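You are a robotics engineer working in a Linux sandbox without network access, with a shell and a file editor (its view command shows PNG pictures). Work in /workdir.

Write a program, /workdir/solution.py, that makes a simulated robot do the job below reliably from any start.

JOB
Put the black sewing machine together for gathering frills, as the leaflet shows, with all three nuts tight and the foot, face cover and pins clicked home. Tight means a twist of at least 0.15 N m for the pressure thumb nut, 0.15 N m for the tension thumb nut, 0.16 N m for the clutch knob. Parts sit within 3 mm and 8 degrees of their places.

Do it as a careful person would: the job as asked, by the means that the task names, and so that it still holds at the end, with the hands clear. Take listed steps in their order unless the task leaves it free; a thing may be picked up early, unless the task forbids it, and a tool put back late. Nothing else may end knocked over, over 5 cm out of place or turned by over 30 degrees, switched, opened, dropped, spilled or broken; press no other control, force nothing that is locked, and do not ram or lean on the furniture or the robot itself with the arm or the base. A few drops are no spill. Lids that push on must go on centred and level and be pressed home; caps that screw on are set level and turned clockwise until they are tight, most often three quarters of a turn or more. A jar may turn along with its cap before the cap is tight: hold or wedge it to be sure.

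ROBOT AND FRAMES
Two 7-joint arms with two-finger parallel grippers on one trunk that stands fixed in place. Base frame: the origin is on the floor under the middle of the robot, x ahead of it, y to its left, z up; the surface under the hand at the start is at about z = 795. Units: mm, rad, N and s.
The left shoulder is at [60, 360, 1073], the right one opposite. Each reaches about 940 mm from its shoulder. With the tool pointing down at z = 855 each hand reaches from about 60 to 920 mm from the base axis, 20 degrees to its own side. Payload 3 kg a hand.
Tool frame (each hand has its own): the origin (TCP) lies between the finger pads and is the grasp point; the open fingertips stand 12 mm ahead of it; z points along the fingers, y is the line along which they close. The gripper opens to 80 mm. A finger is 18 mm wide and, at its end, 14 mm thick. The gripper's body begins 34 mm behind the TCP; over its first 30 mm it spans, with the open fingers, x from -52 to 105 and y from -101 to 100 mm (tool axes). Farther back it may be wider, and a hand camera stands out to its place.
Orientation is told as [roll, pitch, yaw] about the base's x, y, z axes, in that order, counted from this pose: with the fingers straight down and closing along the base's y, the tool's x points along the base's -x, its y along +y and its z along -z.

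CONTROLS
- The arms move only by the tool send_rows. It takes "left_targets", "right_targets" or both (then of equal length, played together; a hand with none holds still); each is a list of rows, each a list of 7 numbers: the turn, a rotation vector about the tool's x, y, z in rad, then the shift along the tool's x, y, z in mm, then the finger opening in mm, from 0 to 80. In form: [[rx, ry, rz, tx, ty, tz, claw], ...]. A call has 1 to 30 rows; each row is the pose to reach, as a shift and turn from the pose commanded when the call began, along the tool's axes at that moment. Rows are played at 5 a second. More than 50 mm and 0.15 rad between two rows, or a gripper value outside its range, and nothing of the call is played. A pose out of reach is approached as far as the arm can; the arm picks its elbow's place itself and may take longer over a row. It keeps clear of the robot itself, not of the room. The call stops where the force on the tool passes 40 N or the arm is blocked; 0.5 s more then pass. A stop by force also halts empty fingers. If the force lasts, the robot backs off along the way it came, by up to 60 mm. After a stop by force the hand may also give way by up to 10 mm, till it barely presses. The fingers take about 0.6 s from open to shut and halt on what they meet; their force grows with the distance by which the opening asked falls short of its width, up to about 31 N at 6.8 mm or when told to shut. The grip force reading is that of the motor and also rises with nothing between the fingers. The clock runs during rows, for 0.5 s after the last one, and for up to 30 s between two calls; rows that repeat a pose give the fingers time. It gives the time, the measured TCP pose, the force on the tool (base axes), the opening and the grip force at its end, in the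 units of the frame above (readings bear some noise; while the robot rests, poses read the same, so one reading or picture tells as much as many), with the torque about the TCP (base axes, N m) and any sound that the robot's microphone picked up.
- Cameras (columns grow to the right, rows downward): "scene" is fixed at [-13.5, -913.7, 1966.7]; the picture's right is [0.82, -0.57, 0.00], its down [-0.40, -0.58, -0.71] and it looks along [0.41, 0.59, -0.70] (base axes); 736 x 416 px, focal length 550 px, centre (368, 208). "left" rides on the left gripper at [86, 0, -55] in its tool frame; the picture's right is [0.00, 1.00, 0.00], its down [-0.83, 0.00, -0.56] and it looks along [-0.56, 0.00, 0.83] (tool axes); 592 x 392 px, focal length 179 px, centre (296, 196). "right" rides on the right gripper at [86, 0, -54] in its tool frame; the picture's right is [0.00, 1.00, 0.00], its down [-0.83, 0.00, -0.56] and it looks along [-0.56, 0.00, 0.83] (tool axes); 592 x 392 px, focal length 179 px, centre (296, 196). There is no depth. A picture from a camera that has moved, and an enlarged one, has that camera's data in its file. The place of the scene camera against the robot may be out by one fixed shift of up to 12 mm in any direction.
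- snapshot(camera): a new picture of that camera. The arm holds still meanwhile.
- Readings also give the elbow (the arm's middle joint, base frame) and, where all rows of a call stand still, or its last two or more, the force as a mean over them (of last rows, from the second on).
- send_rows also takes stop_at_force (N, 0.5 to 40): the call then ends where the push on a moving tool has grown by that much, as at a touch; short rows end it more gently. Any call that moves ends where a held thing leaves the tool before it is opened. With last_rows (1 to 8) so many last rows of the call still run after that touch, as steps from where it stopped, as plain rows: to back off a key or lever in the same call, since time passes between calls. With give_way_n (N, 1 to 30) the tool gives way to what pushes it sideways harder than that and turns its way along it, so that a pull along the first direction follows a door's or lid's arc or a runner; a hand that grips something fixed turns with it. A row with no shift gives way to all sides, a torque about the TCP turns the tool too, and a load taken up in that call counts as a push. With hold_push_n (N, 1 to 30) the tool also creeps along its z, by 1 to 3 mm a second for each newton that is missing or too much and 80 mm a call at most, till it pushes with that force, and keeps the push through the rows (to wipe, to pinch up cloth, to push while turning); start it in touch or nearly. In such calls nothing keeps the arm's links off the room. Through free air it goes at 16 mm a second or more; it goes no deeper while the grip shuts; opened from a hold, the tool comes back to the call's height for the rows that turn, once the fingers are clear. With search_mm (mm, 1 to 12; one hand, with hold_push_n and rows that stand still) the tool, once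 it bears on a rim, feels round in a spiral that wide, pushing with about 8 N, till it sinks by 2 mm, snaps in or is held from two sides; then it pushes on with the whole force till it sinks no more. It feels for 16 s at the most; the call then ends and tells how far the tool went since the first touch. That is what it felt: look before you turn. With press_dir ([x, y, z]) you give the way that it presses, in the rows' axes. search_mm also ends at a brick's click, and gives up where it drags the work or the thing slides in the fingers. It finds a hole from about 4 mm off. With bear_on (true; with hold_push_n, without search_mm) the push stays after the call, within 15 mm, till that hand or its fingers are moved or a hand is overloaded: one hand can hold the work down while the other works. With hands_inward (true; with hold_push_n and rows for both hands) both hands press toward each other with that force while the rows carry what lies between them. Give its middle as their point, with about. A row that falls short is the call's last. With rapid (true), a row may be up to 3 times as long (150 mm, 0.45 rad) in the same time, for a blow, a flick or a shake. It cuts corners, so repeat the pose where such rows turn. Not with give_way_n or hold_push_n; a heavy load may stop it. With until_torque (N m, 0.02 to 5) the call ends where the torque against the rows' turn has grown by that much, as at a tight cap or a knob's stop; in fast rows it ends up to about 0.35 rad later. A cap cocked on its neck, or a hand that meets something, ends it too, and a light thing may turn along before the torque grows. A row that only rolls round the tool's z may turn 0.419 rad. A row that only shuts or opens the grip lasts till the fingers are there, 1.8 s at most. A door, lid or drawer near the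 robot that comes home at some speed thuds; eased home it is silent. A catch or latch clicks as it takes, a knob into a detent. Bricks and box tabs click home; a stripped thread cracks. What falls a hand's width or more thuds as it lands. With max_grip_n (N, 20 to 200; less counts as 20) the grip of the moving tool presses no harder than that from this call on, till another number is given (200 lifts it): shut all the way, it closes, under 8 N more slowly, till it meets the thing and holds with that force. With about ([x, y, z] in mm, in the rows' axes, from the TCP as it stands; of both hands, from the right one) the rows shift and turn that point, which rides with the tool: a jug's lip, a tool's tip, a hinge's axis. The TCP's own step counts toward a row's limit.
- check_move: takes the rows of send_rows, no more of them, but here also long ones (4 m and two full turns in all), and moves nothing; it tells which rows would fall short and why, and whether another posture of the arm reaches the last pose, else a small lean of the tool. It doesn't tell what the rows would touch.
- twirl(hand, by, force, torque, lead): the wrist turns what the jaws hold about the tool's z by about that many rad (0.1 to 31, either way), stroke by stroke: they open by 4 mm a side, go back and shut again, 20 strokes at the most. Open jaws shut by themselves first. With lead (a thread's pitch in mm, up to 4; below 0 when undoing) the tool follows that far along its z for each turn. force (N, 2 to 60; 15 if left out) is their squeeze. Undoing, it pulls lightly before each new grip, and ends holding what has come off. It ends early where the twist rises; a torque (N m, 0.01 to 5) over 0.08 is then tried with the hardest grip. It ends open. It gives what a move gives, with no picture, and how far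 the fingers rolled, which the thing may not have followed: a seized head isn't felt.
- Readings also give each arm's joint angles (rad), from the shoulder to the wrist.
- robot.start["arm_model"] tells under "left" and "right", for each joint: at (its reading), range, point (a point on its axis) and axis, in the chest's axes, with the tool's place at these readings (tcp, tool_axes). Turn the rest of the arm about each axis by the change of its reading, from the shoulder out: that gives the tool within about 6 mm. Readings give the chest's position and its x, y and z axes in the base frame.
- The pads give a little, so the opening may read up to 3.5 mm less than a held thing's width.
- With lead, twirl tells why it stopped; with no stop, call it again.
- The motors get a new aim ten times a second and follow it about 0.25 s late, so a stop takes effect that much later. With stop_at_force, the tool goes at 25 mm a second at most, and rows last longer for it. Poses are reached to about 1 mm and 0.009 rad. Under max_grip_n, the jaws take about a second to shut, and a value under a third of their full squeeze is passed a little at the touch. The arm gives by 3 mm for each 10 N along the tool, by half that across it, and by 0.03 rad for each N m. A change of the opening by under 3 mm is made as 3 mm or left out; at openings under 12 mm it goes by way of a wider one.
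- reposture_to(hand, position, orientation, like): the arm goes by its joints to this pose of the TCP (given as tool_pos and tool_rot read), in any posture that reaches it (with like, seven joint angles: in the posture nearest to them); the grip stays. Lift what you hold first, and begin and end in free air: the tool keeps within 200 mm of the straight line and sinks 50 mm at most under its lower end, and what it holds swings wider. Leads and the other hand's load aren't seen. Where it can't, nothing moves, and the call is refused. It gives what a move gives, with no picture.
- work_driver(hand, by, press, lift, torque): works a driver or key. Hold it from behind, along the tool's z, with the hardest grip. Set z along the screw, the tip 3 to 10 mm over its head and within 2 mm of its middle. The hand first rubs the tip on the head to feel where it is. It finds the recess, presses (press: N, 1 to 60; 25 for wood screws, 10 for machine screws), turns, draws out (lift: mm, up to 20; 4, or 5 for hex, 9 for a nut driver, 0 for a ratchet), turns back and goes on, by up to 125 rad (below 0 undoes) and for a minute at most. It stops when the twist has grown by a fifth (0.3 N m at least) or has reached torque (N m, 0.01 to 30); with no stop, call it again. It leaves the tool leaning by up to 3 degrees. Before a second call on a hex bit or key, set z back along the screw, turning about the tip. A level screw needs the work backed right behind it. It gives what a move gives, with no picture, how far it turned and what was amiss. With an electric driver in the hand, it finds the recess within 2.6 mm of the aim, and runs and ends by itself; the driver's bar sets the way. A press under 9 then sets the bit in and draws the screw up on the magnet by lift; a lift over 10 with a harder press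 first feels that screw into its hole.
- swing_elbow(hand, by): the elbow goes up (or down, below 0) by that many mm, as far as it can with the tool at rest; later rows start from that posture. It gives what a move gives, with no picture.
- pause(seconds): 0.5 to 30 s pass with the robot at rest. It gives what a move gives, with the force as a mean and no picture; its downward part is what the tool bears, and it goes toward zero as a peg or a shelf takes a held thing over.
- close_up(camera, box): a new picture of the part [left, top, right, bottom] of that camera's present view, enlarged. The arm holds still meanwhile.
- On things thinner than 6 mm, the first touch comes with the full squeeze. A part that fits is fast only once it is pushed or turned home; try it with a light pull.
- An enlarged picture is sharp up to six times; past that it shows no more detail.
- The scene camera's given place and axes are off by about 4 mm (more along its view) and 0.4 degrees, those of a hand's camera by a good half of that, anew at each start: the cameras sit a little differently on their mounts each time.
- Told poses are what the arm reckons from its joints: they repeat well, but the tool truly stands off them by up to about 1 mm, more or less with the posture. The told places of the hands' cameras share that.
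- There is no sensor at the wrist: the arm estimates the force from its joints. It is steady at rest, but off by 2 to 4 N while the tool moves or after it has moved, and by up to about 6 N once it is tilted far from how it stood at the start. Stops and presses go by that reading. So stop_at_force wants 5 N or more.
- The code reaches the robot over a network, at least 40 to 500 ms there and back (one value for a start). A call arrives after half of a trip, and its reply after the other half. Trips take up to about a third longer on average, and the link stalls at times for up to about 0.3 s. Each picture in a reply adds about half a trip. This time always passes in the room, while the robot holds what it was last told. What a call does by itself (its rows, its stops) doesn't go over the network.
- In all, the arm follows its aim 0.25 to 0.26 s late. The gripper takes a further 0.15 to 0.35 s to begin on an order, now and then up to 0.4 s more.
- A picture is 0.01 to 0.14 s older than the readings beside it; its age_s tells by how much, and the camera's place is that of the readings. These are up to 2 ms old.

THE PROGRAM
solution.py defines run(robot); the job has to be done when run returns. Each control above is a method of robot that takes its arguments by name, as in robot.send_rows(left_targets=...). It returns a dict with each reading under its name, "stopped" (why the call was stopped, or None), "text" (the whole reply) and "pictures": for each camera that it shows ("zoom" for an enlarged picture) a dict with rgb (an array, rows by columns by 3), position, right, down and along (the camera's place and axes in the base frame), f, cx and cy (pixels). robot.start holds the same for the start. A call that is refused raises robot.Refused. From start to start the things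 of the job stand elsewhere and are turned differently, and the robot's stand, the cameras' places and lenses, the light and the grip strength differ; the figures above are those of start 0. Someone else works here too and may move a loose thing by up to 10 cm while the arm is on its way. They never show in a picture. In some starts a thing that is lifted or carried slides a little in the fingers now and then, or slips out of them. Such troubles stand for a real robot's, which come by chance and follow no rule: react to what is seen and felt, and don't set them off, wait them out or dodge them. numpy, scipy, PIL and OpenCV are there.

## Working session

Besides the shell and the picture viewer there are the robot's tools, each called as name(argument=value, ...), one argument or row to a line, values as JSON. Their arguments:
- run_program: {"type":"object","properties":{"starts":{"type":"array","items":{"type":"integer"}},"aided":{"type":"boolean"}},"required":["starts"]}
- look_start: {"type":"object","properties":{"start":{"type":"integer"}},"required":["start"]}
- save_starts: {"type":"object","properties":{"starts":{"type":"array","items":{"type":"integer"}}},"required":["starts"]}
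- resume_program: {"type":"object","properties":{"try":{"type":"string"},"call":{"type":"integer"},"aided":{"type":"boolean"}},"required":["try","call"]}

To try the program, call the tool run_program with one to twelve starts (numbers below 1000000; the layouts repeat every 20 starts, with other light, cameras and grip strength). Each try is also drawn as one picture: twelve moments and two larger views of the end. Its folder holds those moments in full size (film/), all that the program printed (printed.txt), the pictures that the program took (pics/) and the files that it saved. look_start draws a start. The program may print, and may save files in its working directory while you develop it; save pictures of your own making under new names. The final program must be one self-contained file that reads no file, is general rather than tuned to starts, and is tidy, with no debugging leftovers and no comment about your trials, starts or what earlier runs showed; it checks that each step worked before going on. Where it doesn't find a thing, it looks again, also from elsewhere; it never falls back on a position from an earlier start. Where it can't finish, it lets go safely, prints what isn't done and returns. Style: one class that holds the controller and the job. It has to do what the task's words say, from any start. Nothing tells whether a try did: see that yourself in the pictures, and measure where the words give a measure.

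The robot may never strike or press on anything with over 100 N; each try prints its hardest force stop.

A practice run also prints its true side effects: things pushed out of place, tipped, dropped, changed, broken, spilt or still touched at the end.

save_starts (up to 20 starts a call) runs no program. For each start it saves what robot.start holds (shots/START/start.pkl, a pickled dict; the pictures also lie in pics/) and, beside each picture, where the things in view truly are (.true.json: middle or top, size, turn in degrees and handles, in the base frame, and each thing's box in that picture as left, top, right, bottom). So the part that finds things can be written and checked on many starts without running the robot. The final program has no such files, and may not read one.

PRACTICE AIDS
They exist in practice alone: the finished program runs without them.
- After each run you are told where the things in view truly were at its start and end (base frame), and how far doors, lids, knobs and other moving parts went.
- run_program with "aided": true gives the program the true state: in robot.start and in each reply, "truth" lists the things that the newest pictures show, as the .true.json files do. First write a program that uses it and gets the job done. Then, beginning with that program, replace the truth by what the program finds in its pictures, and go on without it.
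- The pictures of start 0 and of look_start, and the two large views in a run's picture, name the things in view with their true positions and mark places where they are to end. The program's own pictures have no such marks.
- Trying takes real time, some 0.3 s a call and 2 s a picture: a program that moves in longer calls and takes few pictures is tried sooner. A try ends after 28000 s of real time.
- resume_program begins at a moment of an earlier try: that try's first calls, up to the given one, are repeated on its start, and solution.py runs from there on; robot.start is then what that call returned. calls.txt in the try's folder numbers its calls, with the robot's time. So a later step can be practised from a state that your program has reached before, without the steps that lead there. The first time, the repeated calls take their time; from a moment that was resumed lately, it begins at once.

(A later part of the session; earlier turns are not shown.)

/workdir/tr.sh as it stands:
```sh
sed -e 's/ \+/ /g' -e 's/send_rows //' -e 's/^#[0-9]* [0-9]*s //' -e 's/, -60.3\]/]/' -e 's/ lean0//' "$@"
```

run_program(
  starts=[162,164,167,169,172,173,178,179],
)

```text
start 162: the program ran to its end; ended at 2370 s after 916 calls; force stops 1, the hardest at 40 N; side effects: none; picture: runs/021_start162/film.png
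truly, at the start (base frame, mm): bobbin case middle [389.0, 562.0, 745.0], turned 135.0 degrees; wound bobbin middle [449.0, 673.0, 746.0], turned -177.0 degrees; bobbin cover plate middle [367.0, 436.0, 747.0], turned -67.0 degrees; long spring middle [492.0, -101.0, 749.0], turned 47.0 degrees; tension disc middle [625.0, 559.0, 758.0], turned -57.0 degrees; tension disc middle [655.0, 513.0, 758.0], turned -57.0 degrees; short spring middle [437.0, -98.0, 746.0], turned -66.0 degrees; spoked hand wheel middle [580.0, -342.0, 754.0], turned 145.0 degrees; clutch washer middle [685.0, 467.0, 758.0], turned -57.0 degrees; spool felt middle [675.0, 592.0, 758.0], turned -57.0 degrees; cotton reel middle [345.0, 24.0, 761.0], turned 85.0 degrees; spool felt middle [705.0, 545.0, 758.0], turned -57.0 degrees; cotton reel middle [663.0, -85.0, 761.0], turned 96.0 degrees; gathering foot middle [363.0, 367.0, 756.0], turned -86.0 degrees; face cover middle [473.0, 497.0, 751.0], turned -77.0 degrees; pressure thumb nut middle [299.0, 311.0, 748.0], turned 10.0 degrees
truly, at the end (base frame, mm): bobbin case middle [540.0, 309.0, 783.0], turned 1.0 degrees; wound bobbin middle [540.0, 309.0, 788.0], turned 94.0 degrees; bobbin cover plate middle [540.0, 308.0, 803.0], turned -90.0 degrees; long spring middle [540.0, 244.0, 1013.0], turned -17.0 degrees; tension disc middle [507.0, 243.0, 917.0], turned 90.0 degrees; tension disc middle [503.0, 243.0, 917.0], turned -90.0 degrees; short spring middle [495.0, 243.0, 917.0], turned -90.0 degrees; spoked hand wheel middle [540.0, -29.0, 946.0], turned 0.0 degrees; clutch washer middle [540.0, -45.0, 945.0], turned 180.0 degrees; spool felt middle [539.0, 153.0, 997.0], turned 3.0 degrees; cotton reel middle [541.0, 154.0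, 1020.0], turned 87.0 degrees; spool felt middle [540.0, 86.0, 997.0], turned -147.0 degrees; cotton reel middle [541.0, 88.0, 1020.0], turned 37.0 degrees; gathering foot middle [532.0, 249.0, 819.0], turned -90.0 degrees; face cover middle [540.0, 274.0, 933.0], turned -177.0 degrees; pressure thumb nut middle [540.0, 245.0, 1031.0], turned -130.0 degrees
not done []

start 164: the program ran to its end; ended at 1954 s after 797 calls; force stops 0; side effects: none; picture: runs/021_start164/film.png
truly, at the start (base frame, mm): bobbin case middle [456.0, 176.0, 745.0], turned 128.0 degrees; wound bobbin middle [492.0, 123.0, 746.0], turned -124.0 degrees; bobbin cover plate middle [580.0, 282.0, 747.0], turned -131.0 degrees; long spring middle [424.0, -119.0, 749.0], turned -85.0 degrees; tension disc middle [789.0, 368.0, 758.0], turned -118.0 degrees; tension disc middle [763.0, 319.0, 758.0], turned -118.0 degrees; short spring middle [518.0, 29.0, 746.0], turned -16.0 degrees; spoked hand wheel middle [641.0, -429.0, 754.0], turned 168.0 degrees; clutch washer middle [737.0, 271.0, 758.0], turned -118.0 degrees; spool felt middle [842.0, 339.0, 758.0], turned -118.0 degrees; cotton reel middle [567.0, -567.0, 761.0], turned -180.0 degrees; spool felt middle [816.0, 291.0, 758.0], turned -118.0 degrees; cotton reel middle [689.0, -279.0, 761.0], turned 117.0 degrees; gathering foot middle [456.0, 37.0, 756.0], turned -111.0 degrees; face cover middle [577.0, 388.0, 751.0], turned 18.0 degrees; pressure thumb nut middle [791.0, 88.0, 748.0], turned 100.0 degrees
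truly, at the end (base frame, mm): bobbin case middle [641.0, 110.0, 783.0], turned 68.0 degrees; wound bobbin middle [641.0, 110.0, 788.0], turned 131.0 degrees; bobbin cover plate middle [641.0, 109.0, 803.0], turned -90.0 degrees; long spring middle [640.0, 45.0, 1013.0], turned -88.0 degrees; tension disc middle [607.0, 43.0, 918.0], turned 90.0 degrees; tension disc middle [603.0, 43.0, 917.0], turned 90.0 degrees; short spring middle [595.0, 43.0, 917.0], turned 90.0 degrees; spoked hand wheel middle [640.0, -229.0, 945.0], turned -180.0 degrees; clutch washer middle [640.0, -245.0, 945.0], turned 0.0 degrees; spool felt middle [640.0, -112.0, 997.0], turned 2.0 degrees; cotton reel middle [641.0, -45.0, 1020.0], turned -180.0 degrees; spool felt middle [640.0, -46.0, 997.0], turned 61.0 degrees; cotton reel middle [639.0, -112.0, 1020.0], turned -154.0 degrees; gathering foot middle [632.0, 49.0, 819.0], turned -90.0 degrees; face cover middle [640.0, 74.0, 933.0], turned -180.0 degrees; pressure thumb nut middle [640.0, 45.0, 1031.0], turned -130.0 degrees
not done []

start 167: the program ran to its end; ended at 2157 s after 842 calls; force stops 0; side effects: none; picture: runs/021_start167/film.png
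truly, at the start (base frame, mm): bobbin case middle [463.0, 203.0, 745.0], turned 49.0 degrees; wound bobbin middle [743.0, 189.0, 746.0], turned 135.0 degrees; bobbin cover plate middle [364.0, 153.0, 747.0], turned -109.0 degrees; long spring middle [381.0, -128.0, 749.0], turned 36.0 degrees; tension disc middle [570.0, 257.0, 758.0], turned -98.0 degrees; tension disc middle [562.0, 203.0, 758.0], turned -98.0 degrees; short spring middle [323.0, 20.0, 746.0], turned 164.0 degrees; spoked hand wheel middle [406.0, -522.0, 754.0], turned -173.0 degrees; clutch washer middle [554.0, 149.0, 758.0], turned -98.0 degrees; spool felt middle [629.0, 249.0, 758.0], turned -98.0 degrees; cotton reel middle [592.0, -392.0, 761.0], turned 32.0 degrees; spool felt middle [621.0, 195.0, 758.0], turned -98.0 degrees; cotton reel middle [769.0, -203.0, 761.0], turned 30.0 degrees; gathering foot middle [369.0, 72.0, 756.0], turned -76.0 degrees; face cover middle [473.0, 382.0, 751.0], turned -80.0 degrees; pressure thumb nut middle [395.0, -74.0, 748.0], turned -31.0 degrees
truly, at the end (base frame, mm): bobbin case middle [540.0, 9.0, 783.0], turned -19.0 degrees; wound bobbin middle [541.0, 9.0, 788.0], turned -133.0 degrees; bobbin cover plate middle [541.0, 9.0, 805.0], turned -90.0 degrees; long spring middle [540.0, -54.0, 1013.0], turned 61.0 degrees; tension disc middle [503.0, -57.0, 917.0], turned 90.0 degrees; tension disc middle [507.0, -57.0, 917.0], turned 90.0 degrees; short spring middle [495.0, -57.0, 917.0], turned -90.0 degrees; spoked hand wheel middle [540.0, -329.0, 946.0], turned 0.0 degrees; clutch washer middle [540.0, -345.0, 945.0], turned 180.0 degrees; spool felt middle [540.0, -213.0, 997.0], turned 52.0 degrees; cotton reel middle [541.0,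 -145.0, 1020.0], turned -44.0 degrees; spool felt middle [540.0, -146.0, 997.0], turned -129.0 degrees; cotton reel middle [541.0, -212.0, 1020.0], turned 59.0 degrees; gathering foot middle [438.0, 115.0, 748.0], turned 51.0 degrees; face cover middle [540.0, -26.0, 933.0], turned 179.0 degrees; pressure thumb nut middle [540.0, -55.0, 1031.0], turned -36.0 degrees
not done ['foot']

start 169: the program ran to its end; ended at 1837 s after 834 calls; force stops 0; side effects: none; picture: runs/021_start169/film.png
truly, at the start (base frame, mm): bobbin case middle [376.0, 264.0, 745.0], turned -99.0 degrees; wound bobbin middle [728.0, 71.0, 746.0], turned 159.0 degrees; bobbin cover plate middle [236.0, 24.0, 747.0], turned -53.0 degrees; long spring middle [309.0, -224.0, 749.0], turned 147.0 degrees; tension disc middle [525.0, 393.0, 758.0], turned -102.0 degrees; tension disc middle [514.0, 340.0, 758.0], turned -102.0 degrees; short spring middle [304.0, 110.0, 746.0], turned -13.0 degrees; spoked hand wheel middle [350.0, -505.0, 754.0], turned -163.0 degrees; clutch washer middle [502.0, 286.0, 758.0], turned -102.0 degrees; spool felt middle [584.0, 381.0, 758.0], turned -102.0 degrees; cotton reel middle [344.0, -304.0, 761.0], turned 128.0 degrees; spool felt middle [572.0, 327.0, 758.0], turned -102.0 degrees; cotton reel middle [487.0, -319.0, 761.0], turned 170.0 degrees; gathering foot middle [261.0, 153.0, 756.0], turned -114.0 degrees; face cover middle [365.0, 490.0, 751.0], turned -168.0 degrees; pressure thumb nut middle [250.0, -59.0, 748.0], turned 129.0 degrees
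truly, at the end (base frame, mm): bobbin case middle [440.0, 109.0, 783.0], turned -101.0 degrees; wound bobbin middle [440.0, 109.0, 788.0], turned 158.0 degrees; bobbin cover plate middle [440.0, 108.0, 803.0], turned -90.0 degrees; long spring middle [309.0, -224.0, 749.0], turned 147.0 degrees; tension disc middle [403.0, 43.0, 917.0], turned 90.0 degrees; tension disc middle [407.0, 43.0, 917.0], turned -90.0 degrees; short spring middle [395.0, 43.0, 917.0], turned 90.0 degrees; spoked hand wheel middle [440.0, -229.0, 945.0], turned 0.0 degrees; clutch washer middle [440.0, -245.0, 945.0], turned 180.0 degrees; spool felt middle [440.0, -46.0, 997.0], turned -133.0 degrees; cotton reel middle [439.0, -47.0, 1020.0], turned 97.0 degrees; spool felt middle [440.0, -112.0, 997.0], turned -72.0 degrees; cotton reel middle [441.0, -114.0, 1020.0], turned 80.0 degrees; gathering foot middle [432.0, 49.0, 819.0], turned -90.0 degrees; face cover middle [440.0, 74.0, 933.0], turned 0.0 degrees; pressure thumb nut middle [440.0, 45.0, 1031.0], turned 129.0 degrees
not done ['long_spring']

start 172: the program ran to its end; ended at 2370 s after 1198 calls; force stops 1, the hardest at 40 N; side effects: none; picture: runs/021_start172/film.png
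truly, at the start (base frame, mm): bobbin case middle [363.0, 361.0, 745.0], turned -100.0 degrees; wound bobbin middle [459.0, 365.0, 746.0], turned -156.0 degrees; bobbin cover plate middle [247.0, 242.0, 747.0], turned -84.0 degrees; long spring middle [595.0, -68.0, 749.0], turned -14.0 degrees; tension disc middle [554.0, 251.0, 758.0], turned -68.0 degrees; tension disc middle [575.0, 200.0, 758.0], turned -68.0 degrees; short spring middle [461.0, -277.0, 746.0], turned 126.0 degrees; spoked hand wheel middle [278.0, -383.0, 754.0], turned 57.0 degrees; clutch washer middle [595.0, 148.0, 758.0], turned -68.0 degrees; spool felt middle [610.0, 273.0, 758.0], turned -68.0 degrees; cotton reel middle [403.0, -256.0, 761.0], turned -91.0 degrees; spool felt middle [630.0, 222.0, 758.0], turned -68.0 degrees; cotton reel middle [430.0, -463.0, 761.0], turned 115.0 degrees; gathering foot middle [250.0, 42.0, 756.0], turned -112.0 degrees; face cover middle [362.0, 224.0, 751.0], turned 9.0 degrees; pressure thumb nut middle [414.0, -304.0, 748.0], turned -114.0 degrees
truly, at the end (base frame, mm): bobbin case middle [441.0, 109.0, 783.0], turned -76.0 degrees; wound bobbin middle [441.0, 108.0, 788.0], turned -155.0 degrees; bobbin cover plate middle [439.0, 109.0, 803.0], turned 90.0 degrees; long spring middle [440.0, 44.0, 1013.0], turned 166.0 degrees; tension disc middle [403.0, 43.0, 917.0], turned 90.0 degrees; tension disc middle [407.0, 43.0, 917.0], turned 90.0 degrees; spoked hand wheel middle [440.0, -229.0, 946.0], turned -180.0 degrees; clutch washer middle [440.0, -245.0, 945.0], turned 0.0 degrees; spool felt middle [440.0, -46.0, 997.0], turned -9.0 degrees; cotton reel middle [439.0, -47.0, 1020.0], turned -77.0 degrees; spool felt middle [439.0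, -113.0, 997.0], turned 82.0 degrees; cotton reel middle [440.0, -112.0, 1020.0], turned 115.0 degrees; gathering foot middle [432.0, 49.0, 819.0], turned -90.0 degrees; face cover middle [440.0, 74.0, 933.0], turned -180.0 degrees; pressure thumb nut middle [440.0, 45.0, 1031.0], turned 49.0 degrees; tension thumb nut middle [383.0, 43.0, 918.0], turned 90.0 degrees
not done ['pressure_nut']

start 173: the program ran to its end; ended at 2573 s after 1187 calls; force stops 1, the hardest at 40 N; side effects: none; picture: runs/021_start173/film.png
truly, at the start (base frame, mm): bobbin case middle [341.0, 619.0, 745.0], turned 38.0 degrees; wound bobbin middle [270.0, 511.0, 746.0], turned 5.0 degrees; bobbin cover plate middle [403.0, 444.0, 747.0], turned 156.0 degrees; long spring middle [673.0, 190.0, 749.0], turned -70.0 degrees; tension disc middle [608.0, 443.0, 758.0], turned -71.0 degrees; tension disc middle [626.0, 391.0, 758.0], turned -71.0 degrees; short spring middle [269.0, 7.0, 746.0], turned -140.0 degrees; spoked hand wheel middle [416.0, -288.0, 754.0], turned 127.0 degrees; clutch washer middle [644.0, 339.0, 758.0], turned -71.0 degrees; spool felt middle [665.0, 462.0, 758.0], turned -71.0 degrees; cotton reel middle [557.0, -314.0, 761.0], turned -60.0 degrees; spool felt middle [683.0, 410.0, 758.0], turned -71.0 degrees; cotton reel middle [583.0, -403.0, 761.0], turned -1.0 degrees; gathering foot middle [345.0, 291.0, 756.0], turned -102.0 degrees; face cover middle [497.0, 634.0, 751.0], turned -28.0 degrees; pressure thumb nut middle [334.0, 208.0, 748.0], turned 115.0 degrees
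truly, at the end (base frame, mm): bobbin case middle [490.0, 259.0, 783.0], turned -117.0 degrees; wound bobbin middle [490.0, 260.0, 788.0], turned 69.0 degrees; bobbin cover plate middle [489.0, 259.0, 803.0], turned -90.0 degrees; long spring middle [490.0, 195.0, 1013.0], turned 106.0 degrees; tension disc middle [457.0, 193.0, 917.0], turned 90.0 degrees; tension disc middle [453.0, 193.0, 917.0], turned -90.0 degrees; spoked hand wheel middle [490.0, -79.0, 946.0], turned 0.0 degrees; clutch washer middle [490.0, -95.0, 945.0], turned 0.0 degrees; spool felt middle [490.0, 37.0, 997.0], turned 155.0 degrees; cotton reel middle [490.0, 104.0, 1020.0], turned -178.0 degrees; spool felt middle [490.0, 104.0, 997.0], turned -132.0 degrees; cotton reel middle [490.0, 38.0, 1020.0], turned 29.0 degrees; gathering foot middle [482.0, 199.0, 819.0], turned -90.0 degrees; face cover middle [490.0, 224.0, 933.0], turned 0.0 degrees; pressure thumb nut middle [490.0, 195.0, 1031.0], turned 100.0 degrees; tension thumb nut middle [433.0, 193.0, 918.0], turned 90.0 degrees
not done ['tension_nut', 'pressure_nut', 'knob']

start 178: the program ran to its end; ended at 2027 s after 934 calls; force stops 2, the hardest at 40 N; side effects: none; picture: runs/021_start178/film.png
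truly, at the start (base frame, mm): bobbin case middle [504.0, 458.0, 745.0], turned -88.0 degrees; wound bobbin middle [420.0, 380.0, 746.0], turned 116.0 degrees; bobbin cover plate middle [516.0, 290.0, 747.0], turned 99.0 degrees; long spring middle [828.0, 19.0, 749.0], turned 66.0 degrees; tension disc middle [626.0, 354.0, 758.0], turned -88.0 degrees; tension disc middle [628.0, 299.0, 758.0], turned -88.0 degrees; short spring middle [525.0, -97.0, 746.0], turned 50.0 degrees; spoked hand wheel middle [529.0, -452.0, 754.0], turned -8.0 degrees; clutch washer middle [630.0, 244.0, 758.0], turned -88.0 degrees; spool felt middle [686.0, 357.0, 758.0], turned -88.0 degrees; cotton reel middle [459.0, -269.0, 761.0], turned 146.0 degrees; spool felt middle [688.0, 302.0, 758.0], turned -88.0 degrees; cotton reel middle [705.0, -462.0, 761.0], turned 79.0 degrees; gathering foot middle [499.0, 52.0, 756.0], turned -92.0 degrees; face cover middle [659.0, 471.0, 751.0], turned -173.0 degrees; pressure thumb nut middle [623.0, -292.0, 748.0], turned -95.0 degrees
truly, at the end (base frame, mm): bobbin case middle [640.0, 109.0, 783.0], turned 154.0 degrees; wound bobbin middle [641.0, 110.0, 788.0], turned -153.0 degrees; bobbin cover plate middle [641.0, 109.0, 805.0], turned 91.0 degrees; long spring middle [640.0, 45.0, 1013.0], turned 118.0 degrees; tension disc middle [603.0, 43.0, 917.0], turned 90.0 degrees; tension disc middle [607.0, 43.0, 917.0], turned 90.0 degrees; short spring middle [595.0, 43.0, 917.0], turned -90.0 degrees; spoked hand wheel middle [640.0, -229.0, 946.0], turned 180.0 degrees; clutch washer middle [640.0, -245.0, 945.0], turned -180.0 degrees; spool felt middle [639.0, -113.0, 997.0], turned -88.0 degrees; cotton reel middle [639.0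, -45.0, 1020.0], turned -34.0 degrees; spool felt middle [639.0, -46.0, 997.0], turned -177.0 degrees; cotton reel middle [640.0, -112.0, 1020.0], turned 110.0 degrees; gathering foot middle [632.0, 49.0, 819.0], turned -90.0 degrees; face cover middle [640.0, 74.0, 933.0], turned 1.0 degrees; pressure thumb nut middle [640.0, 45.0, 1031.0], turned 158.0 degrees
not done ['pressure_nut']

start 179: the program ran to its end; ended at 2481 s after 1099 calls; force stops 2, the hardest at 40 N; side effects: none; picture: runs/021_start179/film.png
truly, at the start (base frame, mm): bobbin case middle [884.0, 402.0, 745.0], turned -133.0 degrees; wound bobbin middle [585.0, 420.0, 746.0], turned -82.0 degrees; bobbin cover plate middle [451.0, 290.0, 747.0], turned -99.0 degrees; long spring middle [506.0, 398.0, 749.0], turned 155.0 degrees; tension disc middle [658.0, 477.0, 758.0], turned -83.0 degrees; tension disc middle [665.0, 422.0, 758.0], turned -83.0 degrees; short spring middle [480.0, 177.0, 746.0], turned 169.0 degrees; spoked hand wheel middle [561.0, -293.0, 754.0], turned 142.0 degrees; clutch washer middle [672.0, 368.0, 758.0], turned -83.0 degrees; spool felt middle [717.0, 485.0, 758.0], turned -83.0 degrees; cotton reel middle [836.0, 21.0, 761.0], turned -34.0 degrees; spool felt middle [724.0, 430.0, 758.0], turned -83.0 degrees; cotton reel middle [502.0, -84.0, 761.0], turned 19.0 degrees; gathering foot middle [430.0, 112.0, 756.0], turned -57.0 degrees; face cover middle [479.0, 509.0, 751.0], turned -93.0 degrees; pressure thumb nut middle [804.0, -172.0, 748.0], turned -126.0 degrees
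truly, at the end (base frame, mm): bobbin case middle [640.0, 209.0, 783.0], turned 47.0 degrees; wound bobbin middle [640.0, 208.0, 788.0], turned -97.0 degrees; bobbin cover plate middle [640.0, 209.0, 803.0], turned -90.0 degrees; long spring middle [641.0, 145.0, 1013.0], turned 151.0 degrees; tension disc middle [603.0, 143.0, 917.0], turned -90.0 degrees; tension disc middle [607.0, 143.0, 917.0], turned -90.0 degrees; short spring middle [595.0, 143.0, 917.0], turned -90.0 degrees; spoked hand wheel middle [640.0, -129.0, 946.0], turned 180.0 degrees; clutch washer middle [640.0, -145.0, 945.0], turned 180.0 degrees; spool felt middle [640.0, 55.0, 997.0], turned -130.0 degrees; cotton reel middle [639.0, 53.0, 1020.0], turned 149.0 degrees; spool felt middle [640.0, -13.0, 997.0], turned 127.0 degrees; cotton reel middle [641.0, -13.0, 1020.0], turned 73.0 degrees; gathering foot middle [632.0, 149.0, 819.0], turned -90.0 degrees; face cover middle [640.0, 174.0, 933.0], turned -2.0 degrees; pressure thumb nut middle [640.0, 145.0, 1031.0], turned 129.0 degrees
not done ['tension_nut', 'pressure_nut']
```

```bash
cd /workdir && for s in 162 164 167 169; do echo "== $s"; sh tr.sh runs/021_start$s/trace.txt | grep -E '!!|>>|GAVE|REFUSED|make_room|survey|S[35]\(|U\(|Error|put ' | sed -E 's/\(([-0-9.]+) ([-0-9.]+) ([-0-9.]+)\|[^)]*\)/(\1 \2 \3)/g' | awk '{ if (length($0)>330) print substr($0,1,200) " ... " substr($0,length($0)-120); else print }' | uniq -c | sed 's/^ *//'; done
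```

```text
== 162
1 survey [539.9 172.2 800.2] missing [] low {}
1 !! plate it is not where it was
1 put foot [-76.3, 174.6, 0.0] [0.81 2.2 18d]
1 fit cover l stop(-0.5 -0.1 6.8) S3(0.9 -0.5 0.5) free(1.3 -0.6 0.4) P(1.3 -0.7 -2.4)snap
1  REFUSED reposture_to it found no way there; nothing left [ 2.22 0.76 -1.3 2.93 -2.28 0.99 -2.67] [ 2.39 0.81 -1.44 2.8 -2.43 0.56 -2.58]
1 !! disc 1 the left arm has no free way there
1 put disc 1 [-199.4, -259.8] [0.76 0.3 0d]
1 fit short_spring r stop(0.4 -0.2 25.6) S3(1.3 -1.1 0.3) free(1.3 -0.8 0.2)
1 put tension_nut [-175.3, -260.6] [0.75 1.0 0d]
1 fit tension_nut r free(0.8 -0.1 6.0) T12.5(0.9 -0.4 3.9) T12.5(1.5 -0.6 1.2) T12.5(1.4 -0.7 -1.1) T7.2(1.0 -1.3 -0.9) U(stop roll 0.01 M -0.02>-0.01)
1 put long_spring [-148.7, -258.7] [0.72 1.2 9d]
1 fit pressure_nut l stop(-0.2 0.8 6.8) T12.5(0.8 0.8 4.3) T12.5(0.6 0.9 2.5) T12.5(0.5 0.5 1.0) T8.6(0.6 -0.0 1.1) U(stop roll -0.01 M -0.10>0.01)
1 fit wheel r stop(-0.2 0.6 25.2) S3(-0.2 0.8 0.5) free(-0.3 1.1 0.4)
1 put washer [-176.1, -262.1] [0.73 1.7 13d]
1 >> right the force on the tool passed its limit at 40 N (th [-176.6, -262.5, -46.9]
1 fit washer r stop(-0.6 0.1 17.1) S3(-0.0 0.3 0.2) free(-0.1 0.2 0.2)
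1 fit knob r stop(-0.5 1.2 8.4) T12.5(0.2 0.9 5.6) T12.5(-0.1 0.7 2.8) T12.5(0.1 0.8 0.3) T2.1(-0.5 0.9 -0.2) U(stop roll 0.01 M 0.01>-0.26)
1 fit pin 1 l stop(0.9 1.1 11.5) S3(0.9 1.4 5.6) stop(1.1 1.3 5.3) P(2.1 0.8 -0.0)snap
1 fit pin 2 l stop(0.8 -0.2 11.3) S3(0.8 -0.4 1.1)snap free(0.8 -0.2 1.0) P(3.1 -3.3 -1.5)
== 164
1 survey [639.6 -29.6 800.2] missing [] low {}
1 put foot [-75.9, 173.7, 0.0] [0.74 0.6 23d]
1 fit foot l stop(-9.4 -0.3 -0.2) S3(-1.9 -0.4 0.0) stop(-10.7 -0.3 -0.8) P(-8.7 -0.5 -0.5)snap free(-34.1 -0.3 -0.7) free(-59.6 -0.1 21.0)
1 put short_spring [-199.2, 190.1] [0.74 0.6 9d]
1 fit tension_nut l stop(-0.1 -0.5 6.7) T12.5(0.5 -0.3 5.1) T12.5(0.7 -0.3 2.8) T12.5(-0.1 -0.6 0.6) T9.6(0.2 -0.5 -0.9) U(stop roll -0.00 M 0.15>0.19)
1 put pressure_nut [-198.9, -34.3] [0.58 1.1 0d]
1 fit pressure_nut l free(0.4 -0.3 6.8) T12.5(-0.5 -0.5 5.6) T12.5(-0.5 -0.5 4.1) T12.5(-1.1 -0.5 1.8) T12.5(-0.8 -1.4 2.8) T9.3(-0.0 -0.3 2.3) U(stop roll -0.00 M 0.13>0.08)
1 fit wheel r stop(-1.1 -0.0 14.4) S3(-1.1 -0.8 0.8) free(-1.5 -1.0 0.7)
1 put washer [-199.1, -59.8] [0.91 0.5 0d]
1 fit knob r stop(-0.8 -0.4 8.9) T12.5(-1.8 -0.7 6.6) T12.5(-0.6 -0.7 3.4) T12.5(-1.5 -0.2 1.0) T2.4(-1.4 -0.5 0.6) U(stop roll -0.00 M 0.02>0.04)
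1 put reel 2 [-201.2, -60.6] [0.95 1.6 15d]
== 167
1 survey [ 540.5 -128.1 800.6] missing [] low {}
1 make_room pressure_nut
1 put pressure_nut [-199.8, -85.3] [0.64 0.2 18d]
1 !! foot it slipped out of the fingers
1 !! foot it was not found
1 GAVE UP foot
1 fit cover l stop(-0.0 -1.1 14.0) S3(2.0 2.2 10.7) stop(2.0 2.2 10.8) S5(1.4 2.6 11.0) stop(1.6 2.6 11.0) stop(0.3 -2.2 12.7) S3(0.1 -0.2 8.1) stop(0.0 -0.5 7.9) stop(0.9 2.6 12.1) S3(1.0 -0.5 8.0) stop(0.9 -0.6 8.0) stop(-0.4 -0.2 8.6) S3(0.3 -0.4 7.9) stop(0.7 -0.5 7.9) stop(1.1 -0.6 8.0) S3(0.2 -0.3 8.1) stop(0.4 -0.1 8.0)
1 !! cover it does not go in
1 put cover [-149.2, 314.5] [0.81 0.2 0d]
1 fit tension_nut l stop(-0.0 -0.2 6.8) T12.5(-0.1 -0.6 4.2) T12.5(-0.3 -0.5 2.6) T12.5(-0.2 -0.4 0.9) T10.9(-0.1 -1.0 -0.3) U(stop roll -0.00 M 0.12>0.04)
1 fit pressure_nut l free(0.0 0.1 7.3) T12.5(0.0 -0.1 5.4) T12.5(-0.1 -0.1 4.0) T12.5(-0.5 0.2 2.3) T12.0(0.1 0.6 2.0) T12.5(-0.2 0.7 1.9) T6.7(0.1 -0.8 2.9) U(stop roll -0.02 M -0.14>-0.05)
1 fit wheel r stop(-0.3 0.1 31.6) S3(1.7 2.6 17.1) stop(1.7 2.6 17.0) S5(0.3 1.9 2.0) stop(0.2 1.9 1.9)
1 fit knob r stop(-1.4 1.1 9.4) T12.5(-1.2 1.1 6.9) T12.5(-0.4 1.0 4.1) T12.5(-1.1 1.2 2.3) T2.0(-1.2 0.9 2.1) U(stop roll 0.00 M -0.07>-0.13)
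1 fit pin 2 l stop(-0.6 -0.7 11.1) S3(0.0 0.6 0.2)snap free(0.3 0.5 0.2) P(0.7 0.3 -0.7)
1 !! reel 1 this is the lighter reel
1 put reel 1 [-200.6, 215.9] [0.96 1.2 16d]
== 169
1 survey [439.6 -29.4 799.8] missing [] low {}
1 put foot [-75.7, 171.4, 0.0] [0.87 0.8 18d]
1 fit foot l stop(-9.7 0.3 -0.3) S3(-1.1 0.1 1.5) free(-8.6 0.3 -1.0) P(-7.2 0.2 -1.0)snap free(-34.3 -0.3 -0.5) free(-59.7 -0.1 21.3)
1 put short_spring [199.8, 40.7] [0.80 1.0 0d]
1  REFUSED reposture_to it found no way there; nothing left [ 0.48 -0.42 0.92 2.92 -1.64 0.96 -0.28] [ 0.31 -0.15 1.02 2.58 -1.47 1.1 -0.57]
1 fit tension_nut r stop(1.1 -0.2 12.1) S3(1.8 -0.3 5.8) free(1.8 -0.3 5.8) T12.5(1.1 0.5 3.7) T12.5(0.9 0.5 1.9) T12.5(0.3 0.7 -0.1) T4.7(0.4 0.3 0.1) U(stop roll 0.01 M 0.02>-0.10)
8 !! long_spring the left hand met something
1 GAVE UP long_spring
1 fit pressure_nut l free(0.6 -0.0 7.0) T12.5(0.3 -0.1 5.0) T12.5(-0.2 0.0 3.7) T12.5(0.3 -0.4 2.3) T6.8(0.7 -0.2 2.1) U(stop roll -0.01 M -0.15>-0.15)
1 fit knob r free(0.7 -1.0 7.5) T12.5(-0.5 -0.2 4.7) T12.5(-0.3 -0.0 1.3) T12.5(-0.5 -0.3 -1.8) T2.0(-0.5 -0.1 -2.5) U(stop roll 0.01 M 0.21>0.04)
```

```bash
cd /workdir && cat > iss.sh <<'EOF'
for f in "$@"; do echo "== $f"; sh tr.sh runs/$f/trace.txt | grep -E "${PAT:-!!|>>|GAVE|REFUSED|make_room|survey|S5\(|Error}" | sed -E 's/\(([-0-9.]+) ([-0-9.]+) ([-0-9.]+)\|[^)]*\)/(\3)/g' | awk '{ if (length($0)>300) print substr($0,1,200) " ... " substr($0,length($0)-90); else print }' | uniq -c | sed 's/^ *1 //'; done
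EOF
PAT='!!|>>|GAVE|REFUSED|make_room|survey|S5\(|Error|T[0-9]' sh iss.sh 021_start172 021_start173 021_start178 021_start179
```

```text
== 021_start172
survey [440.6 -29. 800.2] missing [] low {}
make_room reel 1
 REFUSED reposture_to it found no way there; nothing left [-0.08 -0.03 0.14 2.8 -0.24 0.69 -3.4 ] [ 0. -0.9 0. 2.2 -0. 1.8 0. ]
!! case it slipped out of the fingers
 REFUSED reposture_to it found no way there; nothing left [-0.64 0.55 1.03 2.46 -0.29 0.54 -1.73] [-0.52 -0.52 0.57 2.31 0.36 1.65 -2.48]
!! case the left arm has no free way there
 REFUSED reposture_to it found no way there; nothing left [-0.43 0.25 0.79 2.43 -0.07 0.71 -1.6 ] [ 0. -0.9 -0. 2.2 0. 1.8 0. ]
!! foot it is not where it was
!! cover it did not click home
fit tension_nut l stop(7.0) T12.5(4.5) T12.5(2.3) T12.5(-0.2) T0.5(0.1) U(stop roll -0.01 M 0.22>0.32)
 REFUSED reposture_to it found no way there; nothing right [-0.65 0.41 1.64 1.97 -0.37 1.66 -0.61] [-0.42 -0.21 1.04 1.99 0.09 1.74 -0.65]
 REFUSED reposture_to it found no way there; nothing right [-0.76 0.65 1.89 1.96 -0.55 1.63 -0.59] [-0.31 0.01 1.14 1.98 -0.08 1.59 -0.9 ]
 REFUSED reposture_to it found no way there; nothing right [-1.02 0.73 2.28 2.37 -0.64 1.61 -1.03] [-0.51 -0.04 1.34 1.82 -0.06 1.81 -1.3 ]
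 REFUSED reposture_to it found no way there; nothing right [-0.52 0.29 1.7 2.16 -0.37 1.48 -1.2 ] [-0.16 -0.43 1.13 2.33 0.09 1.42 -1.72]
 REFUSED reposture_to it found no way there; nothing right [-0.67 0.57 1.93 2.09 -0.55 1.5 -1. ] [-0.35 -0.19 1.4 2.17 0.02 1.41 -1.55]
fit pressure_nut r free(6.8) T12.5(4.8) T12.5(3.0) T12.5(0.7) T0.8(0.8) U(stop roll 0.01 M -0.02>0.05)
!! pressure_nut the right arm fell short
>> left the force on the tool passed its limit at 40 N (th [-0.4, 74.5, 243.2]
!! pressure_nut it slipped out of the fingers
!! pressure_nut it was not found
GAVE UP pressure_nut
      5 !! wheel the right arm fell short
fit knob r stop(13.6) S3(8.7) free(8.7) T12.5(5.9) T12.5(4.1) T12.5(2.7) T1.9(2.3) U(stop roll -0.00 M 0.15>0.25)
 REFUSED reposture_to it found no way there; nothing left [-0.89 -0.28 1.61 2.02 0.31 1.13 1.64] [-0.21 0.5 0.53 1.96 -0.36 0.77 -0.66]
!! pin 1 the left arm has no free way there
!! felt 2 the left hand met something
== 021_start173
survey [490.1 120.8 799.9] missing [] low {}
make_room pressure_nut
!! case it slipped out of the fingers
 REFUSED reposture_to it found no way there; nothing left [-1.05 0.47 1.07 2.6 -0.43 0.34 -1.18] [-0.74 -0.65 0.41 2.44 0.14 1.54 -2.58]
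!! bobbin the left arm has no free way there
 REFUSED reposture_to it found no way there; nothing left [ 0.98 -0.02 0.04 2.62 -1.9 0.85 -3.55] [ 0.74 -0.21 0.48 1.89 -0.72 1.78 -1.76]
!! cover it is not where it was
      2 !! disc 1 it slipped out of the fingers
fit tension_nut r free(6.2) T12.5(2.6) T12.5(0.3) T12.5(-2.0) T3.2(-1.5) U(stop roll 0.01 M -0.22>-0.25)
!! tension_nut the right arm fell short
!! tension_nut it slipped out of the fingers
!! tension_nut it was not found
GAVE UP tension_nut
fit pressure_nut l stop(6.8) T12.5(3.2) T12.5(0.6) T12.5(-3.2) T0.4(-3.1) U(stop roll -0.01 M 0.06>0.17)
!! pressure_nut the left arm fell short
!! pressure_nut it slipped out of the fingers
!! pressure_nut it was not found
GAVE UP pressure_nut
fit knob r free(8.4) T12.5(6.0) T12.5(3.6) T12.5(1.3) T1.1(1.0) U(stop roll 0.00 M -0.16>-0.21)
!! knob the right arm fell short
>> right the force on the tool passed its limit at 40 N (th [4.1, -233.2, 154.2]
!! knob it slipped out of the fingers
!! knob it was not found
GAVE UP knob
== 021_start178
survey [639.6 -29.5 800.1] missing [] low {}
fit tension_nut r stop(11.6) S3(5.3) free(5.3) T12.5(2.9) T12.5(-0.2) T12.5(-1.2) T10.3(3.2) U(stop roll 0.00 M 0.12>0.25)
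!! long_spring it is not where it was
fit pressure_nut l free(6.7) T12.5(5.1) T12.5(4.8) T12.5(3.5) T0.4(3.5) U(stop roll -0.01 M 0.07>0.17)
!! pressure_nut the left arm fell short
>> right the force on the tool passed its limit at 40 N (th [1.0, 73.7, 244.9]
!! pressure_nut it slipped out of the fingers
!! pressure_nut it was not found
GAVE UP pressure_nut
>> right the force on the tool passed its limit at 40 N (th [-199.5, -59.1, -47.8]
!! washer the fingers did not get it
fit knob r free(9.3) T12.5(6.0) T12.5(3.4) T12.5(1.8) T0.2(1.6) U(stop roll 0.01 M -0.06>-0.03)
== 021_start179
survey [639.7 71.3 800.2] missing [] low {}
make_room reel 2
!! plate the fingers did not get it
!! cover it slipped out of the fingers
fit tension_nut r stop(6.6) T12.5(5.8) T12.5(4.1) T12.5(2.2) T0.4(2.2) U(stop roll 0.01 M -0.21>-0.14)
!! tension_nut the right arm fell short
!! tension_nut it is not where it was
!! tension_nut it was not found
GAVE UP tension_nut
!! long_spring it slipped out of the fingers
fit pressure_nut l free(6.7) T12.5(5.2) T12.5(4.0) T12.5(3.2) T0.4(2.9) U(stop roll -0.01 M 0.11>0.08)
!! pressure_nut the left arm fell short
>> left the force on the tool passed its limit at 40 N (th [0.4, 74.5, 243.5]
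!! pressure_nut it slipped out of the fingers
!! pressure_nut it was not found
GAVE UP pressure_nut
!! wheel it slipped out of the fingers
fit knob r stop(8.3) T12.5(7.0) T12.5(4.9) T11.7(1.5) U(stop roll 0.00 M -0.06>-0.05)
fit pin 2 l stop(14.7) S3(10.1)snap stop(9.8) S5(9.4) stop(9.5)
!! pin 2 the left arm fell short
>> left None pop [1.0, -85.6, 273.9]
!! reel 1 this is the lighter reel
!! reel 2 it slipped out of the fingers
```

```bash
cd /workdir && grep -h "fit plate" runs/021_*/trace.txt | sh tr.sh | cut -c1-200; grep -h "fit cover" runs/021_*/trace.txt | sh tr.sh | cut -c1-220;  grep -h "fit case" runs/021_*/trace.txt | sh tr.sh | cut -c1-160; grep -A6 "not click" runs/021_start172/trace.txt | sed 's/ \+/ /g' | cut -c1-200; grep -m2 "pick long" runs/021_start169/trace.txt;  grep -B1 "felt 2 the" runs/021_start172/trace.txt; grep -B2 "not get it" runs/021_start17[89]/trace.txt | cut -c14-200
```

```text
fit plate l free(0.5 -0.6 -1.2|-1 3 5)
fit plate l free(0.4 -0.0 -0.4|1 -1 4)
fit plate l stop(0.7 -0.1 2.1|-1 -1 2)
fit plate l stop(0.8 -0.4 -0.3|-0 0 0)
fit plate r stop(0.0 0.3 5.2|-1 1 4) S3(-1.2 0.2 2.2|-1 -2 1) stop(-1.1 0.2 2.2|-0 -2 1)
fit plate l stop(0.6 -0.3 0.1|2 2 1)
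fit plate l stop(0.7 0.1 2.5|1 1 -0)
fit plate l stop(0.6 -0.6 4.4|-0 0 1) S3(0.1 1.2 1.4|2 0 -0) stop(0.1 0.7 0.6|-0 0 -1)
fit cover l stop(-0.5 -0.1 6.8|1 -2 -0) S3(0.9 -0.5 0.5|0 -1 1) free(1.3 -0.6 0.4|-0 -0 6) P(1.3 -0.7 -2.4|-1 2 26)snap
fit cover l free(0.6 -0.0 -0.3|0 2 7) P(0.7 -0.6 -3.1|-2 6 25)snap
fit cover l stop(-0.0 -1.1 14.0|-4 1 0) S3(2.0 2.2 10.7|-6 2 1) stop(2.0 2.2 10.8|-4 2 0) S5(1.4 2.6 11.0|-4 2 0) stop(1.6 2.6 11.0|-4 1 0) stop(0.3 -2.2 12.7|-3 2 -0) S3(0.1 -0.2 8.1|-3 0 1) stop(0.0 -0.5 7.9|-4 1 -0) s
fit cover l free(0.8 -0.6 -0.1|-3 4 7) P(0.2 -1.0 -3.4|-9 11 25)snap
fit cover l free(0.2 -0.1 -0.7|0 1 3) P(0.4 -0.4 -2.7|-4 5 26)snap
fit cover l free(0.0 -0.2 0.4|3 -2 17) P(0.2 -0.5 0.3|2 0 27) P(0.4 -0.6 0.1|1 1 31) P(0.4 -0.7 -0.0|1 2 30)
fit cover l stop(0.5 -0.6 3.7|1 -1 8) P(0.6 -1.0 3.3|-1 3 28) P(0.9 -0.8 1.9|-2 1 28)snap
fit cover l free(0.5 -0.6 -0.3|-0 3 3) P(0.2 -0.8 -2.6|-3 4 26)snap
fit cover l free(0.1 0.1 -0.1|3 1 6) P(0.5 0.5 -2.7|-0 9 26)snap
fit cover l stop(0.7 -0.3 6.3|1 1 2) S3(0.0 0.1 3.2|2 -2 -1) stop(-0.2 0.1 3.1|4 -2 -0) P(0.2 -0.9 0.8|1 4 27)snap
fit case l stop(-0.1 0.5 1.0|-0 3 0)
fit case l stop(-0.1 0.4 0.8|1 2 -3)
fit case l free(-0.7 -0.3 -1.1|-1 0 6)
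fit case l stop(0.0 0.3 -0.5|-0 0 0)
fit case l
fit case l stop(-0.9 0.6 -1.4|-2 1 2)
fit case l
fit case l stop(0.3 -0.2 0.9|-1 2 1)
fit case l free(-0.4 0.1 -1.5|-0 -1 2)
fit case l free(0.6 -0.5 -0.6|-1 0 6)
#373 592s !! cover it did not click home
#395 619s put cover [-49.7, 338.6, -60.3] [0.82 0.9 0d]
#408 634s pick cover l lean0 [-49.7, 338.6, -60.3] [0.81 0.1 0d] [0.68 0.4 38d] o 16.9
#426 659s fit cover l stop(0.5 -0.6 3.7|1 -1 8) P(0.6 -1.0 3.3|-1 3 28) P(0.9 -0.8 1.9|-2 1 28)snap
#442 682s pick disc 1 l lean0 [134.7, 228.7, -44.1] [0.86 0.3 0d] [0.83 0.8 40d] o 26.4
#464 710s fit disc 1 l stop(-0.1 0.2 1.1|-2 4 -1)
#480 731s pick disc 2 l lean0 [114.4, 279.8, -44.1] [0.77 0.3 0d] [0.78 1.0 40d] o 25.6
#474 933s pick long_spring l lean0 [-131.5, -194.8, -60.3] [0.58 0.7 25d] [0.58 1.9 39d] o 28.0
#483 942s pick long_spring l lean0 [-131.6, -194.1, -60.3] [0.60 0.2 25d] [0.56 1.5 39d] o 28.0
#1119 2259s pick felt 2 l lean0 [190.1, 250.6, -44.1] [0.85 0.3 0d] [0.87 1.0 40d] o 42.4
#1119 2259s !! felt 2 the left hand met something
t178/trace.txt-#708 1503s       >> send_rows right the force on the tool passed its limit at 40 N (th  [-199.5, -59.1, -47.8]
t178/trace.txt-#709 1504s pick washer r lean0 [-199.4, -59.9, -60.3] [0.83 0.4 0d] [0.57 0.5 40d] o 44.2
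t178/trace.txt:#709 1504s !! washer the fingers did not get it

t179/trace.txt-#174 315s    fit bobbin l stop(0.6 0.2 2.3|1 0 1)
t179/trace.txt-#187 334s pick plate l lean15 [-188.4, 219.1, -60.3] [0.82 0.5 17d] [0.74 1.1 48d] o 21.0
t179/trace.txt:#187 334s !! plate the fingers did not get it
```

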